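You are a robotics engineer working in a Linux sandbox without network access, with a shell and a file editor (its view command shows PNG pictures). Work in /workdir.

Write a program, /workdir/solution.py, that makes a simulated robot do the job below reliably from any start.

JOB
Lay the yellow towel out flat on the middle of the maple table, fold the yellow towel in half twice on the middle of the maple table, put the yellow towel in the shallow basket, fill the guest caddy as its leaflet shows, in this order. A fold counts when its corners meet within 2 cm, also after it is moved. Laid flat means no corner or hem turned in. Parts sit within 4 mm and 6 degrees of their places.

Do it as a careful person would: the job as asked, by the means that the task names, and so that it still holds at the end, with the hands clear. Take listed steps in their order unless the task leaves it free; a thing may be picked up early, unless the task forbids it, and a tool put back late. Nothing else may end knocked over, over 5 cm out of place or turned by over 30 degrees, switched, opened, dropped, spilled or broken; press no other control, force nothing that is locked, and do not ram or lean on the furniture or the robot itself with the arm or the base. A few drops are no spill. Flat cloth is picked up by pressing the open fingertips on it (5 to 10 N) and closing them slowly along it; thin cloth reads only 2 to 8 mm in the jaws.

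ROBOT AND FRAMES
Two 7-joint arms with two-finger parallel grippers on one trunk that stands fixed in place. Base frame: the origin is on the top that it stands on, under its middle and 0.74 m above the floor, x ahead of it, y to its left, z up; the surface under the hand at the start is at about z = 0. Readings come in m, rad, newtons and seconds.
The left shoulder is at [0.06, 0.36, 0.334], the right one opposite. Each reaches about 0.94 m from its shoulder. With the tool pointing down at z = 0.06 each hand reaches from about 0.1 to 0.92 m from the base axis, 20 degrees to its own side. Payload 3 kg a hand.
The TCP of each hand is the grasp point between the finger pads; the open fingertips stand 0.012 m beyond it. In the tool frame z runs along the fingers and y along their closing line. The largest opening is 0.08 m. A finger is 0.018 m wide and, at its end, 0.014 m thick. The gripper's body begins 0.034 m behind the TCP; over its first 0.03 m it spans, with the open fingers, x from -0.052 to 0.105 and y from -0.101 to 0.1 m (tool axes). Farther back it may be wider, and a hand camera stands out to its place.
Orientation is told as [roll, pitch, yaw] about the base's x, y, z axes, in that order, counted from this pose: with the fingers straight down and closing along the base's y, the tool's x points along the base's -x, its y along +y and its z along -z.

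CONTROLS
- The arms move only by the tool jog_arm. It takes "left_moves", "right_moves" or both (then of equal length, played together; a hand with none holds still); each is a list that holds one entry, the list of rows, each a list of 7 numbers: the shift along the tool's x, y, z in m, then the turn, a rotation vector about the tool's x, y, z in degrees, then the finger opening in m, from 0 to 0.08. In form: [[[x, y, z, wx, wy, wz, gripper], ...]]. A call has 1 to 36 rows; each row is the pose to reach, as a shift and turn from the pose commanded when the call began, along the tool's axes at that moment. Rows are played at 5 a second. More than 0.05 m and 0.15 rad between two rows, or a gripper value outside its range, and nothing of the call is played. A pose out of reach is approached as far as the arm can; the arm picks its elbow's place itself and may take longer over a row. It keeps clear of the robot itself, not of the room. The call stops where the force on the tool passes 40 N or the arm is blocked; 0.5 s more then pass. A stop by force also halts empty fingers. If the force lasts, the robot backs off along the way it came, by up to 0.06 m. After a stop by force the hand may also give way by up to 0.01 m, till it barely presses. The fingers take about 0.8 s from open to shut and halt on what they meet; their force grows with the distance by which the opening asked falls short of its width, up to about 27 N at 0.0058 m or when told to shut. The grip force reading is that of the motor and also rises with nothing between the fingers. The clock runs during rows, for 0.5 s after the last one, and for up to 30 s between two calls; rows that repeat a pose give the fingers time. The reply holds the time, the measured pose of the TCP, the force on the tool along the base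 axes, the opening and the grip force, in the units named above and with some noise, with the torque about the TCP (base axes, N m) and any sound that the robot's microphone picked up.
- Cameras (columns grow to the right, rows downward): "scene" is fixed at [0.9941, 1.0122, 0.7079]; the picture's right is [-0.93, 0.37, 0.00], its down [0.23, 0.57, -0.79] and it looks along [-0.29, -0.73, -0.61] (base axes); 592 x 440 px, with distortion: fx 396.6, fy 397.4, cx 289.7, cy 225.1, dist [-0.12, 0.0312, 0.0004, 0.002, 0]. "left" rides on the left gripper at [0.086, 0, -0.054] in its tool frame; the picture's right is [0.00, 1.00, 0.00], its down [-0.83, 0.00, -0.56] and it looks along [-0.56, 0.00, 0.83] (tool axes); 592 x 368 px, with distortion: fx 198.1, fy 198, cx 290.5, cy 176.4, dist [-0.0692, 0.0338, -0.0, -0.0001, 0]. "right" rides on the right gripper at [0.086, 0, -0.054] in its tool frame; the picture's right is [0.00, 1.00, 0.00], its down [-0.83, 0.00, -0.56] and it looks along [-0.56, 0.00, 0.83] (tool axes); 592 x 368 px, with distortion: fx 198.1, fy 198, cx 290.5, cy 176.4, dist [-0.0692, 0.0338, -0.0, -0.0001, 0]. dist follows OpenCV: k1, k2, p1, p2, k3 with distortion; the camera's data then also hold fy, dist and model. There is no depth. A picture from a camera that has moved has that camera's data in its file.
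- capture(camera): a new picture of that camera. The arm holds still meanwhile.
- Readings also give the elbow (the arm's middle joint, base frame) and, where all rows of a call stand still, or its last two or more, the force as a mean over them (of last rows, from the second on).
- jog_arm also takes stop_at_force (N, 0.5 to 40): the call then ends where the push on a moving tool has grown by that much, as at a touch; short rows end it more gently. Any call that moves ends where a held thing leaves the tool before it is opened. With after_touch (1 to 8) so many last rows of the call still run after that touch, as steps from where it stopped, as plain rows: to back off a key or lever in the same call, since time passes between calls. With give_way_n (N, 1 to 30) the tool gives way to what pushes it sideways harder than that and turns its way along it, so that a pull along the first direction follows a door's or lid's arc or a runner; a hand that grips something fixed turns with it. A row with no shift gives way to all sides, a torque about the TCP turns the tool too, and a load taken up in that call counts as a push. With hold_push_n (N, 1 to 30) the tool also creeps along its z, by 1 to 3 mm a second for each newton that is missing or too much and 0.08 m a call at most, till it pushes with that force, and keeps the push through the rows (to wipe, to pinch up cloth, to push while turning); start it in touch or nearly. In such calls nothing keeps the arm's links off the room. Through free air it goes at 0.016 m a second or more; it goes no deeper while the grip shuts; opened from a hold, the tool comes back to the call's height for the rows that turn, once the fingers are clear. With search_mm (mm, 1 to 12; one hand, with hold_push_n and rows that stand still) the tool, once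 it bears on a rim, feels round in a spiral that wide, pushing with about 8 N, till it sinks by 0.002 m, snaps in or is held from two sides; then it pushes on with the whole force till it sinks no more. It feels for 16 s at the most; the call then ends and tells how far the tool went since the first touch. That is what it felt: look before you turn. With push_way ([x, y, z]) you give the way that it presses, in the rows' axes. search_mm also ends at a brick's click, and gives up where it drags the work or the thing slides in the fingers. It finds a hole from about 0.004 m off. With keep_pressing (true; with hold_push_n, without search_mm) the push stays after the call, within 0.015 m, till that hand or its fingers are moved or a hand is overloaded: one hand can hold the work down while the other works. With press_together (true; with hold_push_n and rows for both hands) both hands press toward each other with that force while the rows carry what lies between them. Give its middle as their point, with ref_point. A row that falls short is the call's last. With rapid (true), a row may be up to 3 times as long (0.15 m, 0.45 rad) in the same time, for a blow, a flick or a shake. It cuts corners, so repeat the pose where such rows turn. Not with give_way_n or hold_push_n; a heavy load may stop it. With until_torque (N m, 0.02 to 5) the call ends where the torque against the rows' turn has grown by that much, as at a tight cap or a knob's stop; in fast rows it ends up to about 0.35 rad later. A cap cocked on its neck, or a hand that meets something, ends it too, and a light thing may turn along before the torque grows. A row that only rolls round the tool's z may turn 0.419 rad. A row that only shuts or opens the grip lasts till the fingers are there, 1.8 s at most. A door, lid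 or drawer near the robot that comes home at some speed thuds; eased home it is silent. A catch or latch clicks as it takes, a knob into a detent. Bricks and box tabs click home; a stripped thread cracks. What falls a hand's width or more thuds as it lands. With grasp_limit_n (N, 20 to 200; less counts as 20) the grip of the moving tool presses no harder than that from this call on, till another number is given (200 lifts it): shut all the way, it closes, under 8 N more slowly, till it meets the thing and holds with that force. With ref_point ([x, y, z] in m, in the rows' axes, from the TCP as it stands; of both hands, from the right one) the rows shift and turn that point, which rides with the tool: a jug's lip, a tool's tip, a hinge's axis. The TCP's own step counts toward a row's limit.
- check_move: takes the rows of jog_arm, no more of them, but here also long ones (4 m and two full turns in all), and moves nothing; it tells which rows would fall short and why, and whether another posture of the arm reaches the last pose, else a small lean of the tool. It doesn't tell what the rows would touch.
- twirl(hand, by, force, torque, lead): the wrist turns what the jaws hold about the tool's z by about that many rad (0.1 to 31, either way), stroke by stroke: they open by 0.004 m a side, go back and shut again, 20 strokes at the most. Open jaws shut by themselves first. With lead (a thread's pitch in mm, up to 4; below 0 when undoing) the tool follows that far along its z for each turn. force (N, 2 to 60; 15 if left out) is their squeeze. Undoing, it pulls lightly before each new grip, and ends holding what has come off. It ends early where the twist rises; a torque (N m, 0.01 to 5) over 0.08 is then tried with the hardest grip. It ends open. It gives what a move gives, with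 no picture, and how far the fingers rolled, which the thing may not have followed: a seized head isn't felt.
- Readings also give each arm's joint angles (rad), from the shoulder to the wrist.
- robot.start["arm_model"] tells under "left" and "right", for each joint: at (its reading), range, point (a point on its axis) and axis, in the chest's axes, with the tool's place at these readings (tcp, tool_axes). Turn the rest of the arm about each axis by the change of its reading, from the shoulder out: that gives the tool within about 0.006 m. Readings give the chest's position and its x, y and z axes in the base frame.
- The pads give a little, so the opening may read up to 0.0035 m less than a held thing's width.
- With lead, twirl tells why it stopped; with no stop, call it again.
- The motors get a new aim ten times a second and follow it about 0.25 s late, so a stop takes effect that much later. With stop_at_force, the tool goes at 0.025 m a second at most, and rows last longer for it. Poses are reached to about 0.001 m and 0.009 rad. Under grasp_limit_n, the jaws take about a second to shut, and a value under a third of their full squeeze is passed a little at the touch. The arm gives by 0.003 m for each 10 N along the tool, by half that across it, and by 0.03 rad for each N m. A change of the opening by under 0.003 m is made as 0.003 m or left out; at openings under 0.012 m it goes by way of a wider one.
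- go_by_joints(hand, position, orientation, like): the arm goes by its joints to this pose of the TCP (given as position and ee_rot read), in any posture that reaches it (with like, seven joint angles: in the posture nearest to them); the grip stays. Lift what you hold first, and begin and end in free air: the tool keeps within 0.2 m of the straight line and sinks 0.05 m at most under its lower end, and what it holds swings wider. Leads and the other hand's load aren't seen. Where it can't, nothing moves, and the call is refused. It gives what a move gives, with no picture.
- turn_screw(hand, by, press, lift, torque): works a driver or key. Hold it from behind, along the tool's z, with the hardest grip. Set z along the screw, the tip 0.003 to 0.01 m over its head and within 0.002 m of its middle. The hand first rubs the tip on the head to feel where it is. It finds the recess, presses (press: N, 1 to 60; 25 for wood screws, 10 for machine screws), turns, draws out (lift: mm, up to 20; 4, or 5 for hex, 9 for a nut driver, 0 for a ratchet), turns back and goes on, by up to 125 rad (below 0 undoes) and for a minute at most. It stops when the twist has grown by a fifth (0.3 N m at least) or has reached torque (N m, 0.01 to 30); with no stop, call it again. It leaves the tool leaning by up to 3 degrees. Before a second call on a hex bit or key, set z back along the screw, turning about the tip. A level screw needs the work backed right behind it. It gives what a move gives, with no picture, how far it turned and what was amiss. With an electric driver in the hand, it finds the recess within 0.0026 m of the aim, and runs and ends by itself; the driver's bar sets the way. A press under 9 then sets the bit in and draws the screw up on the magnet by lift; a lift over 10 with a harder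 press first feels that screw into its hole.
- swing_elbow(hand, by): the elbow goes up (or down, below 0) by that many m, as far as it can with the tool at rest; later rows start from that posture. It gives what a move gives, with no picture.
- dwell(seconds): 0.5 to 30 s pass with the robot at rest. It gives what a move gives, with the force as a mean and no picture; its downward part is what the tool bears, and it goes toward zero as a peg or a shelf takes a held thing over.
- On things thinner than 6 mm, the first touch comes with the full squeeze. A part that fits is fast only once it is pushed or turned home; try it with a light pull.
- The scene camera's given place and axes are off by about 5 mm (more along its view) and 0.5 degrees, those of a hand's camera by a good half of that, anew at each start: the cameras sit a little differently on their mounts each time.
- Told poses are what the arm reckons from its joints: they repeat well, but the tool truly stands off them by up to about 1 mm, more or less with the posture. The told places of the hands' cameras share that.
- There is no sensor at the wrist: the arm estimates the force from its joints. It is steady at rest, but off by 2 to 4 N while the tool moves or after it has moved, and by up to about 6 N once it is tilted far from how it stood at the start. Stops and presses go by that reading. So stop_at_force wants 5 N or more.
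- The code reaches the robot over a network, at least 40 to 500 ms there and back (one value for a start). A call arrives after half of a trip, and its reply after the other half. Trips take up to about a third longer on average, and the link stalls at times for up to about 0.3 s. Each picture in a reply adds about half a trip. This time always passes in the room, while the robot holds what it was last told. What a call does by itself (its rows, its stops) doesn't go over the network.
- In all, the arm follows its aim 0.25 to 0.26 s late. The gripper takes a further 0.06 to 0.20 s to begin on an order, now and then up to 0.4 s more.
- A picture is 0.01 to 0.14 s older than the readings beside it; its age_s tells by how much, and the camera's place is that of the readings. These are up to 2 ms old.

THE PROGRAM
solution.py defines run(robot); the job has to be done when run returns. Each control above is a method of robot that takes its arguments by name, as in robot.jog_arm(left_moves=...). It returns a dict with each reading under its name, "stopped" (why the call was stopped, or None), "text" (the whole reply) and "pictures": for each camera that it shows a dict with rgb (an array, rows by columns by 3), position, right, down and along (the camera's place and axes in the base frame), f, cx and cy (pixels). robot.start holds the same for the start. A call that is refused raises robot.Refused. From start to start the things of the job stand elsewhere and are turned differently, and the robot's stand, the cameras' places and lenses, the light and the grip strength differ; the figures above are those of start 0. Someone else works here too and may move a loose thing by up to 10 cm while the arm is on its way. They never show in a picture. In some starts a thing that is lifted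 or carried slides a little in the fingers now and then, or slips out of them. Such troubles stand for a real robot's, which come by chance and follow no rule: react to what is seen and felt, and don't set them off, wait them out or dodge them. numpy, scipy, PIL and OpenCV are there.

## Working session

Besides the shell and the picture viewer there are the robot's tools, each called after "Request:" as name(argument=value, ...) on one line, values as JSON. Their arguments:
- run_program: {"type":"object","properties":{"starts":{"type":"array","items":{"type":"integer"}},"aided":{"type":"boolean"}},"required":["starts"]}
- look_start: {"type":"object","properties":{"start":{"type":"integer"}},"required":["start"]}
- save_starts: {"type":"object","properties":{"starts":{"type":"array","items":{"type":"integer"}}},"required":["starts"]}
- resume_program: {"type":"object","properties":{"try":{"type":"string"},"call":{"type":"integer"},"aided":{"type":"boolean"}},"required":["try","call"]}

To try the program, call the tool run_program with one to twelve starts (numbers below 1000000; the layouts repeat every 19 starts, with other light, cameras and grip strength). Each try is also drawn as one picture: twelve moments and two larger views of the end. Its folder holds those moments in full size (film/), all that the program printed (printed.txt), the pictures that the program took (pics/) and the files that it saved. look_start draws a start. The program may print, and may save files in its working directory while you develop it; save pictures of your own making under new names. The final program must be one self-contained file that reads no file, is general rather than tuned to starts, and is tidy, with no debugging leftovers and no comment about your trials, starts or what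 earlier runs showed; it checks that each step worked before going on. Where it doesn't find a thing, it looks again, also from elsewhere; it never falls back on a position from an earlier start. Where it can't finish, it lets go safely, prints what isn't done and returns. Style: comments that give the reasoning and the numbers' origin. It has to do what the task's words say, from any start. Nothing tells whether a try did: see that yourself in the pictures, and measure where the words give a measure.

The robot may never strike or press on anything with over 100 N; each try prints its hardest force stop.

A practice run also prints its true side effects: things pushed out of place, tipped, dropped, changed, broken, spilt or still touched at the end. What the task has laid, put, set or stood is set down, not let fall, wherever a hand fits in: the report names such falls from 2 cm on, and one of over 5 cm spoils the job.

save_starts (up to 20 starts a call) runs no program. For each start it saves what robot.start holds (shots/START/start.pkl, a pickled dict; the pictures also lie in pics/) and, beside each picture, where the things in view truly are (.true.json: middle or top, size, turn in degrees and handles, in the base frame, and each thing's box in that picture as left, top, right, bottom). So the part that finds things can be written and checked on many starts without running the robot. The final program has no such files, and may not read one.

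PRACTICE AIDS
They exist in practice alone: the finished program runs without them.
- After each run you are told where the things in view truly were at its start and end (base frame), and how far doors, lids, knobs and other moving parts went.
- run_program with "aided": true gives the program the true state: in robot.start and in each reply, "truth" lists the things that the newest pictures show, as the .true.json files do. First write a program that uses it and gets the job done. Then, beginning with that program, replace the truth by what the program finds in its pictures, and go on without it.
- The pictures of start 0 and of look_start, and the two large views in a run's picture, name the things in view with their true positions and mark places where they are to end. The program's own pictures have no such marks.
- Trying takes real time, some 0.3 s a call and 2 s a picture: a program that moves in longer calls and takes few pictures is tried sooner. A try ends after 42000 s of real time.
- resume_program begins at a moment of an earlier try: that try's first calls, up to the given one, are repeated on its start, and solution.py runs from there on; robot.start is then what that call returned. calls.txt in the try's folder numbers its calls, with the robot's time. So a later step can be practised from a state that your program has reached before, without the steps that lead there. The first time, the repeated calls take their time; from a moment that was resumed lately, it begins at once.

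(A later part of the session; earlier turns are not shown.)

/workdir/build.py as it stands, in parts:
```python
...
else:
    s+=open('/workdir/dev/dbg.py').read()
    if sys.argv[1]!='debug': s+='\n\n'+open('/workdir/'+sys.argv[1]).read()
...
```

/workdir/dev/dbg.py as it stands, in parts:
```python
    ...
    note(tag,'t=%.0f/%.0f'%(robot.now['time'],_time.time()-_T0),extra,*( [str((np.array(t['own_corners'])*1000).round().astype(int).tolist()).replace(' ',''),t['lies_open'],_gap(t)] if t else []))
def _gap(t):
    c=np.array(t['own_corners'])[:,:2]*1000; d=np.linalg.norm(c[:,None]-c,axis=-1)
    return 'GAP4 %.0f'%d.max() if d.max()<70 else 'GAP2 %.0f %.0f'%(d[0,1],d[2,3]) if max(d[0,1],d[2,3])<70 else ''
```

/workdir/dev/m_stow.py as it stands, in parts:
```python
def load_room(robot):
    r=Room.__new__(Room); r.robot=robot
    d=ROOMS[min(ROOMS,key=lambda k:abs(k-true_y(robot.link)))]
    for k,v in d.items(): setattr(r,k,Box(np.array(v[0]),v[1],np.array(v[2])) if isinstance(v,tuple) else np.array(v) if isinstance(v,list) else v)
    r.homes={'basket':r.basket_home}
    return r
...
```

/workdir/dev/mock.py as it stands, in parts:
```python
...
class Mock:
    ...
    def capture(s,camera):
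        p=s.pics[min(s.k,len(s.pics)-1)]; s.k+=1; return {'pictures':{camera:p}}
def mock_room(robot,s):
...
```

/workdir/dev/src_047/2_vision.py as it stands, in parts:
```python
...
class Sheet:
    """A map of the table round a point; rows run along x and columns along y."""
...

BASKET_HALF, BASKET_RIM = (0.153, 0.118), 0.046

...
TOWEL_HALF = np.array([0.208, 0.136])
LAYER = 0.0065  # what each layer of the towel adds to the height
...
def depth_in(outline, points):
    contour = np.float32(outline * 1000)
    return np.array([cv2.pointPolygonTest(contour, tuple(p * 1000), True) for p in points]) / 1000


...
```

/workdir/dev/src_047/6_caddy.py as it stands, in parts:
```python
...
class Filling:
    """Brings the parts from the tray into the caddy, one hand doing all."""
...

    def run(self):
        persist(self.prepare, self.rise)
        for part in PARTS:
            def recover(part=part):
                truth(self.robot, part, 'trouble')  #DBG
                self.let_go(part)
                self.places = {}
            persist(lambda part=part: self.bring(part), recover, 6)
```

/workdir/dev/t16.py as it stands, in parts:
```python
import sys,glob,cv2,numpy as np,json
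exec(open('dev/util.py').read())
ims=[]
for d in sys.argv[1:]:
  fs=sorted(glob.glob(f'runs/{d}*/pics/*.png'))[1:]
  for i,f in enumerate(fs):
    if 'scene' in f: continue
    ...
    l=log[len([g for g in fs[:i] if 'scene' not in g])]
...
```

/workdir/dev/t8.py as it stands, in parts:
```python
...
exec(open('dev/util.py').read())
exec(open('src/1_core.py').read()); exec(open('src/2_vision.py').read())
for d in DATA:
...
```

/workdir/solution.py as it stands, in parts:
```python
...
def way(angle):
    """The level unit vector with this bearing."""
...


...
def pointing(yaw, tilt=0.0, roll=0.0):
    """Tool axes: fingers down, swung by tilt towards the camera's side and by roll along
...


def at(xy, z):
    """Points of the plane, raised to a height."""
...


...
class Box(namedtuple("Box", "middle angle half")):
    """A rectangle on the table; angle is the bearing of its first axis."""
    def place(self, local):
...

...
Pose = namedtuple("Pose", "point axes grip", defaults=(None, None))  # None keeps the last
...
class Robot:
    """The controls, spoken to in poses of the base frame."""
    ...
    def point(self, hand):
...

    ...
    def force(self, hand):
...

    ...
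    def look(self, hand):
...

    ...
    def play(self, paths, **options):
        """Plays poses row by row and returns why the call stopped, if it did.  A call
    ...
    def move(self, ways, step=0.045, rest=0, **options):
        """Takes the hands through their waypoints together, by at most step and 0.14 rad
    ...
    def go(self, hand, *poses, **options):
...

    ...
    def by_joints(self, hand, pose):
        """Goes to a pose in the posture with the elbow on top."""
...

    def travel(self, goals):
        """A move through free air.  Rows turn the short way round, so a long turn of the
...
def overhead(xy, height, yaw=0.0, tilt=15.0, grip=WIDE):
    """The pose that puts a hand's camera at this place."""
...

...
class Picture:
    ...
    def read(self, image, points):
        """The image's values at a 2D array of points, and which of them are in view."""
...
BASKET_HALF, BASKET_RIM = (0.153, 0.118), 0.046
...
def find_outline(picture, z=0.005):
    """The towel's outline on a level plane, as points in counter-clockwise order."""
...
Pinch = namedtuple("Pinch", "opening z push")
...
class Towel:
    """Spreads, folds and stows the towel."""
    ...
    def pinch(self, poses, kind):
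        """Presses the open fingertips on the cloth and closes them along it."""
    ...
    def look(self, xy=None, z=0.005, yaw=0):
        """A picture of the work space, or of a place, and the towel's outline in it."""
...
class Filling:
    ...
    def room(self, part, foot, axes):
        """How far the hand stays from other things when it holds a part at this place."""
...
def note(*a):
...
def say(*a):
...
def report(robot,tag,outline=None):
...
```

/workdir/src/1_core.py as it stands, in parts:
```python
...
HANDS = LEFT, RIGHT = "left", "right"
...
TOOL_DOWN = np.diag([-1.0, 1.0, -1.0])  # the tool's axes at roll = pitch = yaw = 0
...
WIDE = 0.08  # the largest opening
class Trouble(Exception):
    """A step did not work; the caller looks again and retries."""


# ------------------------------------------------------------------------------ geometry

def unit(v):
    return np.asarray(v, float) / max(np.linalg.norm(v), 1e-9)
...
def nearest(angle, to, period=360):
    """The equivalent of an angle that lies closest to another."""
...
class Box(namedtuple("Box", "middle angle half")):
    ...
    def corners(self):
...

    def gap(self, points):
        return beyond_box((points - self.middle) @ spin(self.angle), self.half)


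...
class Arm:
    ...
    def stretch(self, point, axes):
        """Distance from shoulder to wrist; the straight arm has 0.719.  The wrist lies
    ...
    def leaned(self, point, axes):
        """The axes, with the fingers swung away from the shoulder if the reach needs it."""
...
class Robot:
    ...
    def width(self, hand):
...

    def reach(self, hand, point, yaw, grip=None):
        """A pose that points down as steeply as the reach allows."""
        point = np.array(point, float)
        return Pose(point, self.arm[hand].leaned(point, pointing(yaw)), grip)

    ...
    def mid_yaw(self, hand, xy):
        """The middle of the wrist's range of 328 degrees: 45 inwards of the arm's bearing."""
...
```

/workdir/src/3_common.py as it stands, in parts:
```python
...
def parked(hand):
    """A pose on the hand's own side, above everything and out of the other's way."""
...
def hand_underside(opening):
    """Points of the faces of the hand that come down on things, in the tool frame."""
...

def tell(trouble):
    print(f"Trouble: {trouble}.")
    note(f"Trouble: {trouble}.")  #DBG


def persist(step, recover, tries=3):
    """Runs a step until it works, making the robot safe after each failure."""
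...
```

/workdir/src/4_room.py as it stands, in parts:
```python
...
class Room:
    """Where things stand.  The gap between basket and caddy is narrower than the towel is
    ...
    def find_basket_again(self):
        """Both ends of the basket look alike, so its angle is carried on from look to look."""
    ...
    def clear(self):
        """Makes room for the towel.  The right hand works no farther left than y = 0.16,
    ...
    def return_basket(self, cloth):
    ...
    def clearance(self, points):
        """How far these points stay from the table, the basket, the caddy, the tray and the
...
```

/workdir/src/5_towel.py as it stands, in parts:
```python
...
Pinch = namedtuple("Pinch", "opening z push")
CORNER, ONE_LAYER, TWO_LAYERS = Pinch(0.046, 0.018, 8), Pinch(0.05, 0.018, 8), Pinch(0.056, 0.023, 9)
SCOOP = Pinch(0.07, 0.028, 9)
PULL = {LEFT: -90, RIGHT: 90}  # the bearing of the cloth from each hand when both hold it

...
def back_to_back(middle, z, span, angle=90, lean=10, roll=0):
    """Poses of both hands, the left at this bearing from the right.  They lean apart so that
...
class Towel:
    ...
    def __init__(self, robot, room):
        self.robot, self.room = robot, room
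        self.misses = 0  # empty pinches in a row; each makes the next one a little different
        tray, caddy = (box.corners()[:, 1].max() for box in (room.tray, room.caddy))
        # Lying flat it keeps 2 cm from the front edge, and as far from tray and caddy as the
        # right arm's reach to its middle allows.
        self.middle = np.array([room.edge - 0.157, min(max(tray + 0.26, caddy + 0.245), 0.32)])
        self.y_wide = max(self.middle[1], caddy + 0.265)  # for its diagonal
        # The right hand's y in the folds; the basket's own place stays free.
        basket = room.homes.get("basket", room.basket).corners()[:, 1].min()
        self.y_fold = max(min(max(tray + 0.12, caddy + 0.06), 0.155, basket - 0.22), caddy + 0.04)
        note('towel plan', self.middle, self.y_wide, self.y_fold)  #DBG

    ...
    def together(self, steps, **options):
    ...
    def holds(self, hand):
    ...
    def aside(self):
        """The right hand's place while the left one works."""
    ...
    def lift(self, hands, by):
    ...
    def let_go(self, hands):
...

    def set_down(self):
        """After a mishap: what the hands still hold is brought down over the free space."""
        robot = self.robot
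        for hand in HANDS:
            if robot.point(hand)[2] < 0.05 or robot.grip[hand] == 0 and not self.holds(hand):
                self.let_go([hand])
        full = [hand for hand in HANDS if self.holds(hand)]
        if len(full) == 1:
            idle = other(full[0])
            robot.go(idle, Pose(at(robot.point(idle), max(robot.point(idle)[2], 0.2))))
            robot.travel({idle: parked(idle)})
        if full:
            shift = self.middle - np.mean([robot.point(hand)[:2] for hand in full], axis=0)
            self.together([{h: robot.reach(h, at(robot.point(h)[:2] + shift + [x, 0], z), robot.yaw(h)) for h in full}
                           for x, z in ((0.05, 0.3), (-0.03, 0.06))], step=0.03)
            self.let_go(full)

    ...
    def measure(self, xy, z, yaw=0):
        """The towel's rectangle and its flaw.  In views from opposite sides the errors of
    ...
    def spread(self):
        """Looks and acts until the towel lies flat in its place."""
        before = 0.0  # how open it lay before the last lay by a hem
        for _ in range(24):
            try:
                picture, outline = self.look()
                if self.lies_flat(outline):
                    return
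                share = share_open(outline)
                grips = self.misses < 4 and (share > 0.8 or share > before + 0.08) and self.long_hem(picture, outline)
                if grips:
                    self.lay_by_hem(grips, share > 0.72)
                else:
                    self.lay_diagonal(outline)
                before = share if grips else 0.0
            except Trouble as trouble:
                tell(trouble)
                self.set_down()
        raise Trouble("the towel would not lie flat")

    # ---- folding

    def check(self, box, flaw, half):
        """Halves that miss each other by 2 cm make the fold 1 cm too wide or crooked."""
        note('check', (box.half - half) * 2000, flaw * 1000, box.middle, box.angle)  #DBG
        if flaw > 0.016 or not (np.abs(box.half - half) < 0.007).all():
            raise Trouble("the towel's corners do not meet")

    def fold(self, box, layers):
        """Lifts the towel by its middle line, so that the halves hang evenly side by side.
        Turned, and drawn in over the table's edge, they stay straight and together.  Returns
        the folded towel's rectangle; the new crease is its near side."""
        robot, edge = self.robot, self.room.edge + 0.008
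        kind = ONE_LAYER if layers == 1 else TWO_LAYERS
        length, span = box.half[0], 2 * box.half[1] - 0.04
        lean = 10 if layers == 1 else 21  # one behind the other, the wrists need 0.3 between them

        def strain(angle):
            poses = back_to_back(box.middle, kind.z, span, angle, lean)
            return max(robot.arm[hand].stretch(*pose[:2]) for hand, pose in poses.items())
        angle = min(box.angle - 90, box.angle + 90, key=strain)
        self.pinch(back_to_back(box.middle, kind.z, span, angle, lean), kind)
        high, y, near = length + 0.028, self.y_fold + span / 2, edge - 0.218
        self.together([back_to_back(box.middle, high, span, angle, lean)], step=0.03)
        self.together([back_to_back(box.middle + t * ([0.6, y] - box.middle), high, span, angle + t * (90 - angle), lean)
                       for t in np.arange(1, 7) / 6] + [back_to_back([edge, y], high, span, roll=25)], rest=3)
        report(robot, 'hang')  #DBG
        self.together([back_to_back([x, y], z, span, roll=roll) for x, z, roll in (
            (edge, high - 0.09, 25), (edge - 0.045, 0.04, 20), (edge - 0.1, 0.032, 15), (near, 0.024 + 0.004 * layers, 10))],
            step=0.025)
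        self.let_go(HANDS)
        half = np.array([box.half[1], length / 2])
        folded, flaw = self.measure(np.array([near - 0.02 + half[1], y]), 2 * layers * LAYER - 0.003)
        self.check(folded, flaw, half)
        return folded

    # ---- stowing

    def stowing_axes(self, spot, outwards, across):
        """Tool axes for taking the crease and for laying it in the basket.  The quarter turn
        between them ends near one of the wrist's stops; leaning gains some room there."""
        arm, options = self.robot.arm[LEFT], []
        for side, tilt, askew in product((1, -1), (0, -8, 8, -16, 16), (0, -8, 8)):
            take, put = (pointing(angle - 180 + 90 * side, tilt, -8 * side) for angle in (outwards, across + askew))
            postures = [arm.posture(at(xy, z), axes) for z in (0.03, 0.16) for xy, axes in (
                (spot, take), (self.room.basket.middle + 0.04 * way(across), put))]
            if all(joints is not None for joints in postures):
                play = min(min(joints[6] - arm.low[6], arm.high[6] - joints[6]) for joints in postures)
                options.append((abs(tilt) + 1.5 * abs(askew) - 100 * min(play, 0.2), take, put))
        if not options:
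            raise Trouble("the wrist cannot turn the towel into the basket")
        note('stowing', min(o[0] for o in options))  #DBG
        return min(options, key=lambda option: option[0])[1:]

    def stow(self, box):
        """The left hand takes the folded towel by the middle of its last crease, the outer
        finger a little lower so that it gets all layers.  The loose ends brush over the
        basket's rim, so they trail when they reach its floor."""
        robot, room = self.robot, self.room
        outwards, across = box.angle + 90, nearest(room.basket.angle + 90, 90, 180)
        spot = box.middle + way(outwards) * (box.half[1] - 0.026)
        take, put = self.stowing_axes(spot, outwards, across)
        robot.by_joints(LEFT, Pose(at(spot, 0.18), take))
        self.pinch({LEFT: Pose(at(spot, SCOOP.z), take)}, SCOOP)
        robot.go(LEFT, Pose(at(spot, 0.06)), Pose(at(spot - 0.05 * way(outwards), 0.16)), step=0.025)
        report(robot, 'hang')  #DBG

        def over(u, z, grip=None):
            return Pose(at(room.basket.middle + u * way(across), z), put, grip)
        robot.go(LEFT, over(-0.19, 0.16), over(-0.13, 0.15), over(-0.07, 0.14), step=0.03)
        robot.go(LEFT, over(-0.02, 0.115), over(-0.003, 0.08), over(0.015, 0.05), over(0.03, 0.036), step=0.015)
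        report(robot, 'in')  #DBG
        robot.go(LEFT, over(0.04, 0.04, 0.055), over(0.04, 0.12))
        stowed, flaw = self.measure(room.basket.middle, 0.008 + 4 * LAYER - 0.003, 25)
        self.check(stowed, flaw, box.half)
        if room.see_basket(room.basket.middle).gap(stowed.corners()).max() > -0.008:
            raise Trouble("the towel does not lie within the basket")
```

```bash
cd /workdir; cat dev/m_stow_head.txt > dev/m_stow.py; cat >> dev/m_stow.py <<'E'
def run(link):
    robot=Robot(link); room=load_room(robot); towel=Towel(robot,room)
    room.basket=Box(np.array([.499,.415]),11.,np.array(BASKET_HALF)); box=Box(np.array([.584,.134]),90.9,np.array([.104,.068]))
    def side(tag):
        robot.link.capture(camera='right'); report(robot,tag)
    try:
        V=-.028
        spot=box.place((.052,V)); goal=box._replace(middle=room.basket.middle,angle=room.basket.angle+180)
        take,put=pointing(box.angle-270),pointing(goal.angle-270)
        robot.travel({RIGHT:overhead([.74,.0],.2,100,-25,None)}); robot.by_joints(LEFT,Pose(at(spot,.15),take))
        towel.pinch({LEFT:Pose(at(spot,.032),take)},Pinch(.08,.032,10)); z=robot.point(LEFT)[2]; side('pinch')
        def over(u,z,g=None,roll=0): return Pose(at(goal.place((u,V-.2*min(u,0)*(u>-.15)*0+.15*np.clip(-u,0,.1))),z),pointing(goal.angle-270,0,roll),g)
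        robot.go(LEFT,Pose(at(spot,.06)),Pose(at(box.place((0,V)),.18)),step=.025); side('hang')
        robot.move({LEFT:[over(-.21,.18),over(-.12,.165)],RIGHT:[overhead([.62,.05],.2,100,-25,None)]*2},step=.035)
        robot.go(LEFT,over(-.07,.135),over(-.02,.10),step=.02); side('rim')
        robot.go(LEFT,over(.04,.075,None,-25),step=.015); side('low')
        robot.go(LEFT,over(.035,.058,None,-25),over(.015,z+.012,None,-10),over(.024,z+.01),step=.008); side('down')
        p=robot.point(LEFT); d=at(way(goal.angle),0)
        print(robot.play({LEFT:[Pose(p,put,0.)]*4+[Pose(p+d*(g-.017)/2,put,g) for g in np.linspace(.02,.08,9)]+[Pose(p+d*.0315,put,.08)]},hold_push_n=10)); note(robot.point(LEFT),robot.force(LEFT)); side('open')
        robot.go(LEFT,over(.056,.11)); side('up')
        robot.travel({LEFT:overhead(room.basket.middle-[.03,0],.3,0,15,None)}); report(robot,'end',find_outline(robot.look(LEFT),.031))
    except Trouble as e: say('TROUBLE',e)
E
python3 build.py dev/m_stow.py; python3 - <<'E'
exec(open('/workdir/solution.py').read())
print(pointing(191-270,0,-20)[:,2])
E
```

```text
1552 lines
[-0.336 -0.065 -0.94 ]
```

Request:
resume_program(try="049_start198", call=174, aided=true)

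```text
start 198: the program ran to its end; ended at 385 s after 9 calls; force stops 0; side effects: towel basket was pushed out of place; fingertip towel is still touched; picture: runs/056_start198/film.png
truly, at the start (base frame, m): yellow towel middle [0.537, 0.179, 0.022], its own corners [[0.521, 0.118, 0.003], [0.447, 0.237, 0.004], [0.508, 0.241, 0.041], [0.594, 0.086, 0.003]], 29% lying open; middle of the maple table top [0.46, 0.18, 0.0], turned 90.0 degrees; towel basket top [0.499, 0.412, 0.008], turned 100.0 degrees; bamboo guest caddy middle [0.655, -0.199, 0.008], turned -104.0 degrees; mini shampoo middle [0.421, -0.107, 0.043], turned 82.0 degrees; mini lotion middle [0.4, -0.261, 0.043], turned 82.0 degrees; mini body wash middle [0.414, -0.156, 0.043], turned 82.0 degrees; votive candle middle [0.407, -0.209, 0.025], turned 82.0 degrees; round guest dish middle [0.488, -0.13, 0.015], turned 82.0 degrees; guest cup middle [0.471, -0.259, 0.039], turned 82.0 degrees; round guest soap middle [0.481, -0.196, 0.015], turned 82.0 degrees; gray toiletry tray middle [0.447, -0.189, 0.007], turned 82.0 degrees; shallow basket middle [0.499, 0.412, 0.023], turned 100.0 degrees; guest caddy leaflet middle [0.211, -0.046, 0.133], turned 97.0 degrees; red t-shirt middle [0.347, -0.461, 0.036], its own corners (two of the hem, then the upper outer ends) [[0.426, -0.457, 0.005], [0.354, -0.465, 0.005], [0.298, -0.363, 0.005], [0.402, -0.538, 0.005]], the middle of its top edge [0.263, -0.438, 0.009], 20% lying open; small wash tub middle [0.35, -0.452, 0.023], turned 90.0 degrees
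truly, at the end (base frame, m): yellow towel middle [0.593, 0.142, 0.085], its own corners [[0.641, 0.167, 0.084], [0.653, 0.175, 0.108], [0.652, 0.179, 0.116], [0.643, 0.182, 0.119]], 14% lying open; middle of the maple table top [0.46, 0.18, 0.0], turned 90.0 degrees; towel basket top [0.497, 0.414, 0.008], turned -79.0 degrees; bamboo guest caddy middle [0.655, -0.199, 0.008], turned -104.0 degrees; mini shampoo middle [0.421, -0.107, 0.043], turned 82.0 degrees; mini lotion middle [0.4, -0.261, 0.043], turned 82.0 degrees; mini body wash middle [0.414, -0.156, 0.043], turned 82.0 degrees; votive candle middle [0.407, -0.209, 0.025], turned 82.0 degrees; round guest dish middle [0.488, -0.13, 0.015], turned 82.0 degrees; guest cup middle [0.471, -0.259, 0.039], turned 82.0 degrees; round guest soap middle [0.481, -0.196, 0.015], turned 82.0 degrees; shallow basket middle [0.497, 0.414, 0.023], turned -79.0 degrees; gray toiletry tray middle [0.447, -0.189, 0.007], turned 82.0 degrees; guest caddy leaflet middle [0.211, -0.046, 0.133], turned 97.0 degrees
TROUBLE a hand fell 47 mm short
```

```bash
cd /workdir; r=$(ls runs | tail -1); echo $r; cat runs/$r/log.txt runs/$r/printed.txt; python3 dev/t16.py ${r:0:3}
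```

```text
056_start198
towel plan [0.583,0.187] 0.1868 0.04682
 pinched m0 [612.8,184.4,25.0,16.3,-179.4]
pinch t=382/118  [[643,216,2],[658,208,3],[656,212,11],[646,215,15]] 0.23 GAP4 17
SHORT None [0.608,0.155,0.138,0.612,0.134,0.18] [0.3,0.4,0.0,2.1,-0.0,0.7,-2.8]
TROUBLE a hand fell 47 mm short
TROUBLE a hand fell 47 mm short
```

View /workdir/v/a.png

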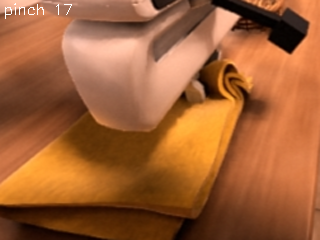

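```bash
cd /workdir; sed -i 's/overhead(\[.74,.0\],.2,100,-25,None)/overhead([.74,-.08],.2,100,-25,None)/' dev/m_stow.py; python3 build.py dev/m_stow.py
```

```text
1552 lines
```

Request:
resume_program(try="049_start198", call=174, aided=true)

```text
start 198: the program ran to its end; ended at 414 s after 31 calls; force stops 0; side effects: towel basket was pushed out of place; picture: runs/057_start198/film.png
truly, at the start (base frame, m): yellow towel middle [0.537, 0.179, 0.022], its own corners [[0.521, 0.118, 0.003], [0.447, 0.237, 0.004], [0.508, 0.241, 0.041], [0.594, 0.086, 0.003]], 29% lying open; middle of the maple table top [0.46, 0.18, 0.0], turned 90.0 degrees; towel basket top [0.499, 0.412, 0.008], turned 100.0 degrees; bamboo guest caddy middle [0.655, -0.199, 0.008], turned -104.0 degrees; mini shampoo middle [0.421, -0.107, 0.043], turned 82.0 degrees; mini lotion middle [0.4, -0.261, 0.043], turned 82.0 degrees; mini body wash middle [0.414, -0.156, 0.043], turned 82.0 degrees; votive candle middle [0.407, -0.209, 0.025], turned 82.0 degrees; round guest dish middle [0.488, -0.13, 0.015], turned 82.0 degrees; guest cup middle [0.471, -0.259, 0.039], turned 82.0 degrees; round guest soap middle [0.481, -0.196, 0.015], turned 82.0 degrees; gray toiletry tray middle [0.447, -0.189, 0.007], turned 82.0 degrees; shallow basket middle [0.499, 0.412, 0.023], turned 100.0 degrees; guest caddy leaflet middle [0.211, -0.046, 0.133], turned 97.0 degrees; red t-shirt middle [0.347, -0.461, 0.036], its own corners (two of the hem, then the upper outer ends) [[0.426, -0.457, 0.005], [0.354, -0.465, 0.005], [0.298, -0.363, 0.005], [0.402, -0.538, 0.005]], the middle of its top edge [0.263, -0.438, 0.009], 20% lying open; small wash tub middle [0.35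, -0.452, 0.023], turned 90.0 degrees
truly, at the end (base frame, m): yellow towel middle [0.504, 0.426, 0.021], its own corners [[0.395, 0.454, 0.011], [0.405, 0.471, 0.014], [0.4, 0.468, 0.021], [0.386, 0.455, 0.024]], 27% lying open; middle of the maple table top [0.46, 0.18, 0.0], turned 90.0 degrees; towel basket top [0.497, 0.414, 0.008], turned -79.0 degrees; bamboo guest caddy middle [0.655, -0.199, 0.008], turned -104.0 degrees; mini shampoo middle [0.421, -0.107, 0.043], turned 82.0 degrees; mini lotion middle [0.4, -0.261, 0.043], turned 82.0 degrees; mini body wash middle [0.414, -0.156, 0.043], turned 82.0 degrees; votive candle middle [0.407, -0.209, 0.025], turned 82.0 degrees; round guest dish middle [0.488, -0.13, 0.015], turned 82.0 degrees; guest cup middle [0.471, -0.259, 0.039], turned 82.0 degrees; round guest soap middle [0.481, -0.196, 0.015], turned 82.0 degrees; shallow basket middle [0.497, 0.414, 0.023], turned -79.0 degrees; gray toiletry tray middle [0.447, -0.189, 0.007], turned 82.0 degrees; guest caddy leaflet middle [0.211, -0.046, 0.133], turned 97.0 degrees
None
```

```bash
cd /workdir; r=$(ls runs | tail -1); echo $r; cat runs/$r/log.txt runs/$r/printed.txt; python3 dev/t16.py ${r:0:3}
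```

```text
057_start198
towel plan [0.583,0.187] 0.1868 0.04682
 pinched m0 [612.7,184.2,24.6,16.3,-179.6]
pinch t=384/108  [[643,216,2],[658,209,3],[656,213,11],[646,216,15]] 0.23 GAP4 17
hang t=387/150  [[644,150,120],[656,157,143],[656,161,152],[647,164,155]] 0.11 GAP4 16
rim t=395/288  [[501,474,42],[488,486,65],[486,482,75],[484,473,82]] 0.18 GAP4 18
low t=398/337  [[428,464,19],[417,475,47],[418,470,62],[421,464,68]] 0.2 GAP4 16
down t=401/390  [[429,462,11],[439,478,12],[439,474,19],[440,466,28]] 0.22 GAP4 19
[0.442,0.432,0.031] [3.6,-0.4,7.8]
open t=406/460  [[399,457,11],[410,473,15],[405,470,22],[393,459,19]] 0.26 GAP4 22
up t=408/481  [[395,454,11],[405,471,14],[400,468,21],[386,455,24]] 0.27 GAP4 25
end t=413/495 a0.26 206x142@508,427,19 f7 [[395,454,11],[405,471,14],[400,468,21],[386,455,24]] 0.27 GAP4 25
None
```

View /workdir/v/a.png

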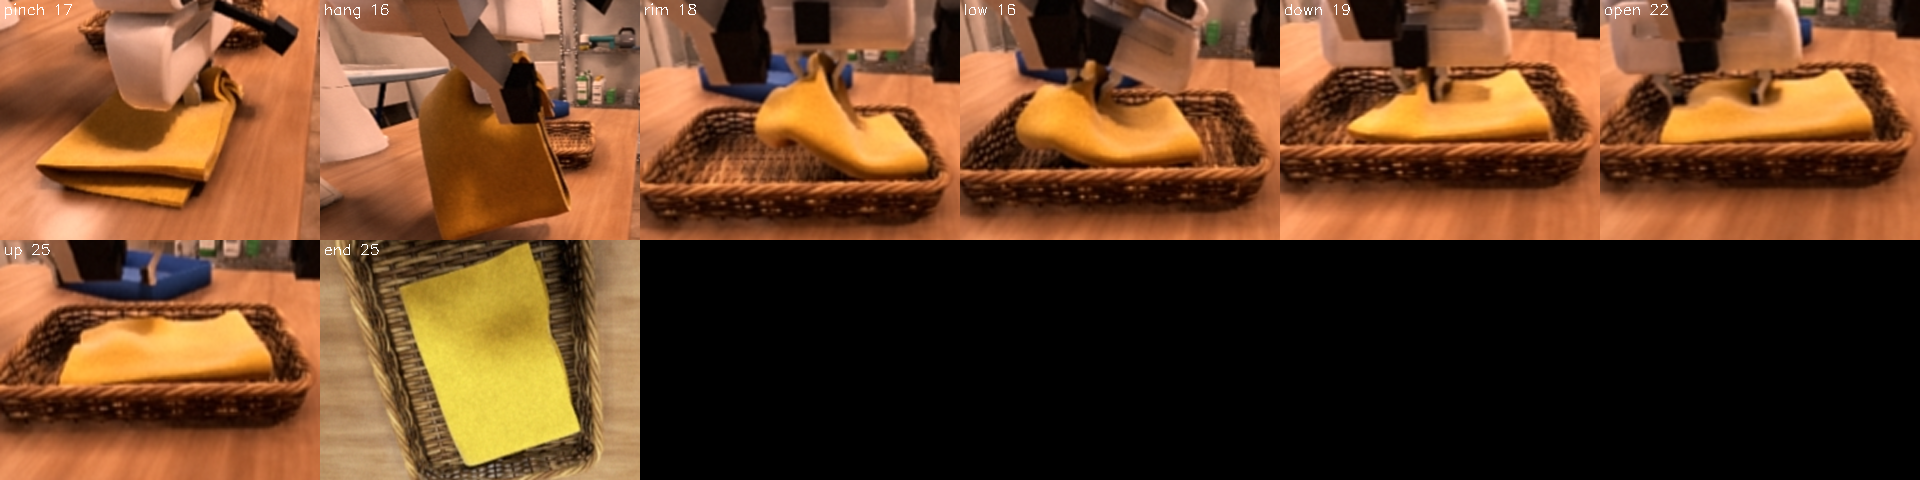

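```bash
cd /workdir; cp -r src dev/src_057; python3 - <<'E'
s=open('src/5_towel.py').read()
s=s.replace('''CORNER, ONE_LAYER, TWO_LAYERS = Pinch(0.046, 0.018, 8), Pinch(0.05, 0.018, 8), Pinch(0.056, 0.023, 9)
SCOOP = Pinch(0.07, 0.028, 9)
''','''CORNER = Pinch(0.046, 0.018, 8)
# By layers: the thicker the stack, the more has to be gathered to lift its lowest layer.
STACK = {1: Pinch(0.05, 0.018, 8), 2: Pinch(0.056, 0.023, 9), 4: Pinch(WIDE, 0.032, 10)}
''')
s=s.replace('''    def set_down(self):
        """After a mishap''','''    def set_down(self, xy=None):
        """After a mishap''')
s=s.replace('''            shift = self.middle - np.mean(''','''            shift = (self.middle if xy is None else xy) - np.mean(''')
s=s.replace('''        self.misses = 0  # empty pinches in a row; each makes the next one a little different
''','''        self.misses = 0  # empty pinches in a row; each makes the next one a little different
        self.box = None  # the rectangle that the towel should fill now
        self.ends = None  # the bearing of its loose corners from its middle, once folded twice
''')
i=s.index('    # ---- folding')
s=s[:i]+'''    # ---- folding

    def inspect(self, layers, floor=0.0, yaw=0):
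        """Measures the towel and checks it against the rectangle that it should fill.  Halves
        that miss each other by 2 cm make that 1 cm too wide or crooked."""
        box, flaw = self.measure(self.box.middle, floor + layers * LAYER - 0.003, yaw)
        note('check', layers, (box.half - self.box.half) * 2000, flaw * 1000, box.middle, box.angle)  #DBG
        if flaw > 0.016 or not (np.abs(box.half - self.box.half) < 0.007).all():
            raise Trouble("the towel's corners do not meet" if layers > 1 else "the towel is not flat")
        return box

    def fold(self, layers):
        """Lifts the towel by its middle line, so that the halves hang evenly side by side.
        Turned, and drawn in over the table's edge, they stay straight and together; the new
        crease ends as the near side."""
        robot, edge, kind = self.robot, self.room.edge + 0.008, STACK[layers]
        box = self.inspect(layers)
        length, span = box.half[0], 2 * box.half[1] - 0.04
        lean = 10 if layers == 1 else 21  # one behind the other, the wrists need 0.3 between them

        def strain(angle):
            poses = back_to_back(box.middle, kind.z, span, angle, lean)
            return max(robot.arm[hand].stretch(*pose[:2]) for hand, pose in poses.items())
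        angle = min(box.angle - 90, box.angle + 90, key=strain)
        # The lower half of the first fold ends on the inside, where it creeps back by about
        # 1 cm when the stack is bent, so it is left that much longer.
        bias = 0.005 if layers == 1 else 0.0
        line = box.middle + bias * way(angle - 90)
        self.pinch(back_to_back(line, kind.z, span, angle, lean), kind)
        high, y, near = length + 0.028, self.y_fold + span / 2, edge - 0.218
        self.together([back_to_back(line, high, span, angle, lean)], step=0.03)
        self.together([back_to_back(line + t * ([0.6, y] - line), high, span, angle + t * (90 - angle), lean)
                       for t in np.arange(1, 7) / 6] + [back_to_back([edge, y], high, span, roll=25)], rest=3)
        self.together([back_to_back([x, y], z, span, roll=roll) for x, z, roll in (
            (edge, high - 0.09, 25), (edge - 0.045, 0.04, 20), (edge - 0.1, 0.032, 15), (near, 0.024 + 0.004 * layers, 10))],
            step=0.025)
        self.let_go(HANDS)
        half = np.array([box.half[1], (length + bias) / 2])
        self.box, self.ends = Box(np.array([near - 0.02 + half[1], y]), 90, half), 90 - angle

    # ---- stowing

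    def stow(self):
        """The left hand pinches all four layers next to their corners, so that these cannot
        part, and draws the towel lengthwise into the basket, towards the robot."""
        robot, kind = self.robot, STACK[4]
        box, basket = self.inspect(4), self.room.find_basket_again()
        box = box._replace(angle=nearest(box.angle, self.ends, 180))
        goal = box._replace(middle=basket.middle, angle=nearest(basket.angle, 180, 180))
        loose = -np.sign(way(box.angle)[1])  # the side of the loose edges in the towel's frame
        spot = box.place((box.half[0] - kind.opening / 2 - 0.015, 0.028 * loose))
        # Pulled off its middle line, the towel swings by 8 degrees; the hand allows for that.
        turn = nearest(goal.angle - box.angle, 0) + 8 * loose
        centre = (robot.mid_yaw(LEFT, spot) + robot.mid_yaw(LEFT, goal.middle) - turn) / 2
        yaw = nearest(box.angle + 90, centre, 180)
        robot.by_joints(LEFT, Pose(at(spot, 0.15), pointing(yaw)))
        self.pinch({LEFT: Pose(at(spot, kind.z), pointing(yaw))}, kind)
        report(robot, 'pinch')  #DBG
        low, thickness = robot.point(LEFT)[2] + BASKET_FLOOR, robot.width(LEFT)

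        def over(u, z, swing=0):
            """A pose u along the basket, the fingers swung ahead by swing."""
            ahead = np.sign(way(yaw + turn + 90) @ way(goal.angle))
            return robot.reach(LEFT, at(goal.place((u, loose * (0.026 + 0.2 * np.clip(u - 0.03, -0.2, 0)))), z),
                               yaw + turn, roll=swing * ahead)
        robot.go(LEFT, Pose(at(spot, 0.06)), Pose(at(spot - 0.05 * way(box.angle), 0.18)), step=0.025)
        # The closed end brushes over the rim, so it trails when it reaches the floor.
        robot.go(LEFT, over(-0.21, 0.18), over(-0.12, 0.165), step=0.035)
        robot.go(LEFT, over(-0.07, 0.135), over(-0.02, 0.1), over(0.046, 0.075, 25), step=0.018)
        # The corners hang down ahead of the fingers; a small step back brushes them outwards.
        robot.go(LEFT, over(0.041, 0.058, 25), over(0.021, low + 0.004, 10), over(0.03, low + 0.002), step=0.008)
        report(robot, 'down')  #DBG
        if not self.holds(LEFT):
            raise Trouble("the towel slid out of the fingers")
        # Opening under pressure, the rear finger staying where it is, undoes the pinch.
        point, axes, ahead = robot.point(LEFT), robot.axes(LEFT), at(way(goal.angle + 8 * loose), 0)
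        robot.play({LEFT: [Pose(point, axes, 0.0)] * 4 + [Pose(point + ahead * (grip - thickness) / 2, axes, grip)
                                                       for grip in np.r_[np.linspace(thickness + 0.003, WIDE, 9), WIDE]]},
                   hold_push_n=kind.push)
        self.lift([LEFT], 0.08)
        self.box = goal

    def check_stowed(self):
        stowed = self.inspect(4, BASKET_FLOOR, 25)
        if self.room.find_basket_again().gap(stowed.corners()).max() > -0.008:
            raise Trouble("the towel does not lie within the basket")

    def take_out(self):
        """Brings the towel back to the table if any of it lies in the basket."""
        basket = self.room.find_basket_again()
        _, outline = self.look(basket.middle, 0.02)
        spots = basket.place(Sheet(np.zeros(2), (0.08, 0.07), 0.01).xy.reshape(-1, 2))
        depths = depth_in(outline, spots)
        if depths.max() > -0.01:
            spot = spots[depths.argmax()]
            yaw = nearest(basket.angle + 90, self.robot.mid_yaw(LEFT, spot), 180)
            self.pinch({LEFT: Pose(at(spot, 0.04), pointing(yaw))}, STACK[4])
            self.lift([LEFT], 0.25)
            self.set_down(np.array([self.middle[0], self.y_fold + 0.07]))

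    def run(self, done):
        """One go at the towel's three steps.  After a mishap that leaves the towel as it was,
        only that step is repeated."""
        self.spread()
        self.box = Box(self.middle, 90, TOWEL_HALF - [0.004, 0])
        done(1)
        for layers in (1, 2):
            persist(lambda layers=layers: self.fold(layers), self.set_down)
        self.box = persist(lambda: self.inspect(4), self.set_down, 2)
        done(2)
        self.room.return_basket(self.look()[1][::5])
        persist(self.stow, self.set_down)
        persist(self.check_stowed, self.set_down, 2)
        done(3)
'''
open('src/5_towel.py','w').write(s)
s=open('src/2_vision.py').read()
s=s.replace("BASKET_HALF, BASKET_RIM = (0.153, 0.118), 0.046","BASKET_HALF, BASKET_FLOOR, BASKET_RIM = (0.153, 0.118), 0.008, 0.046")
open('src/2_vision.py','w').write(s)
s=open('src/1_core.py').read()
s=s.replace('''    def reach(self, hand, point, yaw, grip=None):''','''    def reach(self, hand, point, yaw, grip=None, roll=0.0):''').replace("leaned(point, pointing(yaw)), grip)","leaned(point, pointing(yaw, 0, roll)), grip)")
open('src/1_core.py','w').write(s)
E
cat dev/t14.py dev/mock.py | cut -c1-260
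```

```text
exec(open('/workdir/dev/mock.py').read())
def note(*a):
    if a[0]=='stowing': print(a)
for s in range(19):
    m=Mock([]); robot=m.R=Robot(m); room=mock_room(robot,s); T=Towel(robot,room); print('layout',s,T.middle.round(3),round(T.y_fold,3))
    low=[1]; oj=m.jog_arm
    def jog(**k):
        r=oj(**k)
        for h in HANDS:
            R=Rotation.from_euler('xyz',r[h+'_ee_rot']).as_matrix()@TOOL_DOWN
            low.append(room.clearance(np.array(r[h+'_position'])+hand_underside(.046)@R.T) if room.basket is not room.homes['basket'] else 1)
        return r
    m.jog_arm=jog
    def measure(xy,z,yaw=0):
        for turn in (0,180): robot.travel({RIGHT:T.aside(),LEFT:overhead(np.array([xy[0],max(xy[1],-.02)])-0.03*way(yaw-turn),.38,yaw-turn,15,None)})
        return Box(xy,90.,TOWEL_HALF if z<.005 else np.array([.136,.104]) if z<.015 else np.array([.104,.068])),0
    T.measure=measure; T.check=lambda *a:0
    try:
        b=T.measure(T.middle,0)[0]; b=T.fold(T.fold(b,1),2)
        room.basket=room.homes['basket']; room.see_basket=lambda xy:Box(xy,90,np.array([1,1]))
        print('  gap towel-basket %.3f'%room.basket.gap(b.corners()).min(),'caddy %.3f'%room.caddy.gap(b.corners()).min(),'clear %.3f'%min(low)); T.stow(b)
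    except Trouble as e: print(e)
import sys,glob,time,pickle,os
exec(open('/workdir/dev/util.py').read())
for f in sorted(glob.glob('/workdir/src/*.py')): exec(open(f).read())
def report(*a): pass
class Mock:
    class Refused(Exception): pass
    def __init__(s,pics):
        s.start=pickle.load(open('/workdir/shots/0/start.pkl','rb')); s.start.pop('truth',None); s.now=dict(s.start); s.pics=pics; s.k=0; s.w=.005; s.R=None
    def jog_arm(s,**kw):
        now=dict(s.now); now['stopped']=None; now['text']=''
        for h in HANDS:
            if h+'_moves' not in kw: continue
            p=np.array(now[h+'_position']); R=Rotation.from_euler('xyz',now[h+'_ee_rot']).as_matrix()@TOOL_DOWN; lp,lR=p,R
            for r in kw[h+'_moves'][0]:
                q=p+R@r[:3]; Q=R@Rotation.from_rotvec(r[3:6],degrees=True).as_matrix()
                a=Rotation.from_matrix(lR.T@Q).as_rotvec()
                if np.linalg.norm(q-lp)>.05 or np.linalg.norm(a)>(.419 if np.linalg.norm(a[:2])<1e-4 and np.linalg.norm(q-lp)<1e-5 else .15): print('ROW TOO LONG')
                lp,lR=q,Q
                st=s.R.arm[h].stretch(q,Q)
                if st>.70: print('stretch',h,q.round(3),round(st,3))
                j=s.R.arm[h].posture(q,Q)
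                if j is None: print('no posture',h,q.round(3),Rotation.from_matrix(Q@TOOL_DOWN).as_euler('xyz',degrees=True).round())
                else:
                    if abs(j[6]-now[h+'_joint angles'][6])>1: print('WRIST JUMP',h,q.round(3))
                    now[h+'_joint angles']=j.tolist()
            now[h+'_position']=q.tolist(); now[h+'_ee_rot']=Rotation.from_matrix(Q@TOOL_DOWN).as_euler('xyz').tolist(); now[h+'_grip_width']=max(r[6],s.w)
            n=len(kw[h+'_moves'][0])
        now['time']+=n*.2+.8; s.now=now; return now
    def dwell(s,**k): return s.now
    def capture(s,camera):
        p=s.pics[min(s.k,len(s.pics)-1)]; s.k+=1; return {'pictures':{camera:p}}
def mock_room(robot,s):
    sys.path.insert(0,'/workdir/dev'); import lay2; t=lay2.truth(s)
    B=lambda n,half,d=0:Box(np.array(t[n]['centre'][:2]),t[n]['yaw']+d,np.array(half))
    r=Room.__new__(Room); r.robot=robot; r.y_mid=t['middle of the maple table']['top'][1]; r.edge=.74
    r.tray=B('gray toiletry tray',(.11,.075)); r.caddy=B('bamboo guest caddy',CADDY_HALF); r.homes={"basket":B("shallow basket",BASKET_HALF,-90)}
    r.basket=Box(np.array([.28,r.y_mid+.3]),90,np.array(BASKET_HALF))
    m=r.caddy.corners()[:,1].max()
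    if m>.085: r.caddy=r.caddy._replace(middle=r.caddy.middle-[0,m-.05])
    return r
```

```bash
cd /workdir; python3 - <<'E'
s=open('src/5_towel.py').read()
s=s.replace("def set_down(self, xy=None):","def set_down(self):")
s=s.replace('''            shift = (self.middle if xy is None else xy) - np.mean([robot.point(hand)[:2] for hand in full], axis=0)
''','''            free = self.middle if len(full) == 2 else [self.middle[0], self.y_fold + 0.09]
            shift = free - np.mean([robot.point(hand)[:2] for hand in full], axis=0)
''')
s=s.replace("self.set_down(np.array([self.middle[0], self.y_fold + 0.07]))","self.set_down()")
i=s.index('    def run(self, done):')
s=s[:i]+'''    def run(self):
        """One go at the towel's three steps.  After a mishap that leaves the towel as it was,
        only that step is repeated."""
        if self.done >= 2:
            self.take_out()
            self.room.clear()
        self.done = 0
        self.spread()
        self.box, self.done = Box(self.middle, 90, TOWEL_HALF - [0.004, 0]), 1
        for layers in (1, 2):
            persist(lambda layers=layers: self.fold(layers), self.set_down)
        self.box, self.done = persist(lambda: self.inspect(4), self.set_down, 2), 2
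        self.room.return_basket(self.box.outline())
        persist(self.stow, self.set_down)
        persist(self.check_stowed, self.set_down, 2)
        self.done = 3
'''
s=s.replace('''        self.box = None  # the rect''','''        self.done = 0  # how many of its steps are done
        self.box = None  # the rect''')
s=s.replace('''            except Trouble as trouble:
                tell(trouble)
                self.set_down()''','''            except MISHAPS as trouble:
                tell(trouble)
                self.set_down()''')
open('src/5_towel.py','w').write(s)
s=open('src/1_core.py').read()
s=s.replace('''    def gap(self, points):''','''    def outline(self):
        corners = self.corners()
        return np.linspace(corners, np.roll(corners, 1, axis=0), 16).reshape(-1, 2)

    def gap(self, points):''')
s=s.replace('''    """A step did not work; the caller looks again and retries."""
''','''    """A step did not work; the caller looks again and retries."""


# A picture that makes no sense may also end in an empty choice or a fit that fails.
MISHAPS = Trouble, ValueError, IndexError, cv2.error
''')
open('src/1_core.py','w').write(s)
s=open('src/3_common.py').read()
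s=s.replace("        except Trouble as trouble:","        except MISHAPS as trouble:")
s=s.replace('''def tell(trouble):
    print(f"Trouble: {trouble}.")
    note(f"Trouble: {trouble}.")  #DBG
''','''def retreat(robot):
    """Takes both hands straight up and then to their own sides."""
    for hand in HANDS:
        robot.go(hand, Pose(at(robot.point(hand), max(robot.point(hand)[2], 0.22))))
    for hand in sorted(HANDS, key=lambda h: np.linalg.norm(robot.point(h) - parked(h).point)):
        robot.travel({hand: parked(hand)})


def tell(trouble):
    print(f"Trouble: {trouble}.")
    note(f"Trouble: {trouble}.", '' if isinstance(trouble, Trouble) else __import__('traceback').format_exc())  #DBG
''')
open('src/3_common.py','w').write(s)
open('src/7_job.py','w').write('''
# ------------------------------------------------------------------------------ the job

STEPS = "lay the towel out flat", "fold it twice", "put it in the basket", "fill the guest caddy"


def give_up(robot, room, towel):
    """Leaves the room as tidy as it can; one part that fails does not hold up the next."""
    steps = [towel.set_down] if towel and towel.done < 3 else []
    if room:
        steps += [lambda: retreat(robot), room.return_caddy, lambda: room.return_basket(room.fixed)]
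    for step in steps:
        try:
            step()
        except MISHAPS as trouble:
            tell(trouble)


def run(link):
    robot = Robot(link)
    room = towel = None
    try:
        room = persist(lambda: Room(robot), lambda: retreat(robot))
        persist(room.clear, lambda: retreat(robot))
        towel = Towel(robot, room)
        persist(towel.run, towel.set_down, 4)
        persist(room.return_caddy, lambda: retreat(robot))
        Filling(robot, room.y_mid).run()
        print("Done: the towel lies folded in the basket and the caddy is filled.")
    except MISHAPS as trouble:
        print(f"Giving up, as {trouble}.  Not done: {'; '.join(STEPS[towel.done if towel else 0:])}.")
        give_up(robot, room, towel)
    report(robot, 'END')  #DBG
    try:
        retreat(robot)
    except Trouble as trouble:
        tell(trouble)
''')
s=open('dev/dbg.py').read()
i=s.index('def _gap(t):')
s=s[:i]+'''def _gap(t):
    C=np.array(t['own_corners'])*1000; c=C[:,:2]; d=np.linalg.norm(c[:,None]-c,axis=-1)
    if d.max()<90:
        return 'GAP4 %.0f'%d.max()
    pairs=min(((0,1),(2,3)),((0,3),(1,2)),key=lambda p:max(d[p[0]],d[p[1]]))
    if max(d[p] for p in pairs)<70:
        return 'GAP2 '+' '.join(str((C[max(p,key=lambda i:C[i,2])]-C[min(p,key=lambda i:C[i,2])])[:2].round().astype(int).tolist()).replace(' ','') for p in pairs)
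    return ''
'''
open('dev/dbg.py','w').write(s)
s=open('dev/mock.py').read()
s=s.replace("    def dwell(s,**k)","""    def go_by_joints(s,hand,position,orientation,like):
        s.now=dict(s.now); s.now.update({hand+'_position':position,hand+'_ee_rot':orientation,hand+'_joint angles':like,'stopped':None}); return s.now
    def dwell(s,**k)""")
open('dev/mock.py','w').write(s)
open('dev/t14.py','w').write('''exec(open('/workdir/dev/mock.py').read())
def note(*a): pass
for s in range(19):
    m=Mock([]); robot=m.R=Robot(m); room=mock_room(robot,s); T=Towel(robot,room); print('layout',s,T.middle.round(3),round(T.y_fold,3),end=' ')
    low=[1]; oj=m.jog_arm; j7=[]
    def jog(**k):
        r=oj(**k); j7.append(r['left_joint angles'][6])
        for h in HANDS:
            R=Rotation.from_euler('xyz',r[h+'_ee_rot']).as_matrix()@TOOL_DOWN
            low.append(room.clearance(np.array(r[h+'_position'])+hand_underside(.046)@R.T) if room.basket is not room.homes['basket'] else 1)
        return r
    m.jog_arm=jog
    def measure(xy,z,yaw=0):
        for turn in (0,180): robot.travel({RIGHT:T.aside(),LEFT:overhead(np.array([xy[0],max(xy[1],-.02)])-0.03*way(yaw-turn),.38,yaw-turn,15,None)})
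        return T.box._replace(angle=nearest(T.box.angle,90,180)),0
    T.measure=measure
    try:
        T.box=Box(T.middle,90,TOWEL_HALF); T.fold(1); T.fold(2); b=T.box
        room.basket=room.homes['basket']
        def again():
            robot.travel({LEFT:overhead(room.basket.middle-[.03,0],.45,0,15,None)}); return room.basket
        room.find_basket_again=again
        print('gap towel-basket %.3f'%room.basket.gap(b.corners()).min(),'caddy %.3f'%room.caddy.gap(b.corners()).min(),'clear %.3f'%min(low),'ends',T.ends,end=' '); T.stow(); print('j7',np.round([j7[-8],j7[-1]],2),robot.arm[LEFT].low[6],robot.arm[LEFT].high[6]); T.check_stowed(); retreat(robot)
    except Trouble as e: print(e)
''')
E
python3 dev/t14.py; python3 build.py final
```

```text
layout 0 [0.583 0.243] 0.058 gap towel-basket 0.101 caddy 0.044 clear 0.026 ends 90.0 j7 [-2.85 -1.7 ] -3.64774 2.07694
layout 1 [0.583 0.295] 0.144 gap towel-basket 0.043 caddy 0.079 clear 0.026 ends 90.0 j7 [0.14 0.8 ] -3.64774 2.07694
layout 2 [0.583 0.298] 0.155 gap towel-basket 0.148 caddy 0.164 clear 0.026 ends 90.0 j7 [0.12 1.1 ] -3.64774 2.07694
layout 3 [0.583 0.221] 0.064 gap towel-basket 0.157 caddy 0.072 clear 0.026 ends 90.0 j7 [0.28 1.2 ] -3.64774 2.07694
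layout 4 [0.583 0.255] 0.097 gap towel-basket 0.140 caddy 0.070 clear 0.026 ends 90.0 j7 [0.22 0.69] -3.64774 2.07694
layout 5 [0.583 0.32 ] 0.155 gap towel-basket 0.115 caddy 0.094 clear 0.026 ends 90.0 j7 [0.12 0.91] -3.64774 2.07694
layout 6 [0.583 0.1  ] -0.04 gap towel-basket 0.102 caddy 0.157 clear 0.026 ends 90.0 j7 [-2.69 -1.51] -3.64774 2.07694
layout 7 [0.583 0.274] 0.089 gap towel-basket 0.042 caddy 0.043 clear 0.026 ends 90.0 j7 [0.24 1.23] -3.64774 2.07694
layout 8 [0.583 0.19 ] 0.049 gap towel-basket 0.051 caddy 0.119 clear 0.026 ends 90.0 j7 [-2.83 -1.73] -3.64774 2.07694
layout 9 [0.583 0.32 ] 0.155 gap towel-basket 0.099 caddy 0.089 clear 0.026 ends 90.0 j7 [0.12 0.86] -3.64774 2.07694
layout 10 [0.583 0.296] 0.155 gap towel-basket 0.103 caddy 0.092 clear 0.026 ends 90.0 j7 [0.12 0.85] -3.64774 2.07694
layout 11 [0.583 0.289] 0.149 gap towel-basket 0.178 caddy 0.154 clear 0.026 ends 90.0 j7 [0.13 0.78] -3.64774 2.07694
layout 12 [0.583 0.194] 0.054 gap towel-basket 0.141 caddy 0.136 clear 0.026 ends 90.0 j7 [0.3 1.1] -3.64774 2.07694
layout 13 [0.583 0.213] 0.06 gap towel-basket 0.037 caddy 0.073 clear 0.026 ends 90.0 j7 [0.29 1.17] -3.64774 2.07694
layout 14 [0.583 0.311] 0.143 gap towel-basket 0.109 caddy 0.061 clear 0.026 ends 90.0 j7 [0.14 0.92] -3.64774 2.07694
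layout 15 [ 0.583 -0.091] -0.233 gap towel-basket 0.061 caddy 0.087 clear 0.026 ends -90.0 j7 [ 0.8  -1.09] -3.64774 2.07694
layout 16 [0.583 0.3  ] 0.155 gap towel-basket 0.046 caddy 0.196 clear 0.026 ends 90.0 j7 [0.12 0.46] -3.64774 2.07694
layout 17 [0.583 0.199] 0.031 gap towel-basket 0.058 caddy 0.076 clear 0.026 ends 90.0 j7 [0.34 0.62] -3.64774 2.07694
layout 18 [0.583 0.2  ] 0.06 gap towel-basket 0.121 caddy 0.117 clear 0.026 ends 90.0 j7 [0.29 0.74] -3.64774 2.07694
unused {'combinations', 'CUP', 'BODY_WASH', 'LOTION', 'SHAMPOO'} {'force', 'yaw_near'}
1551 lines
```

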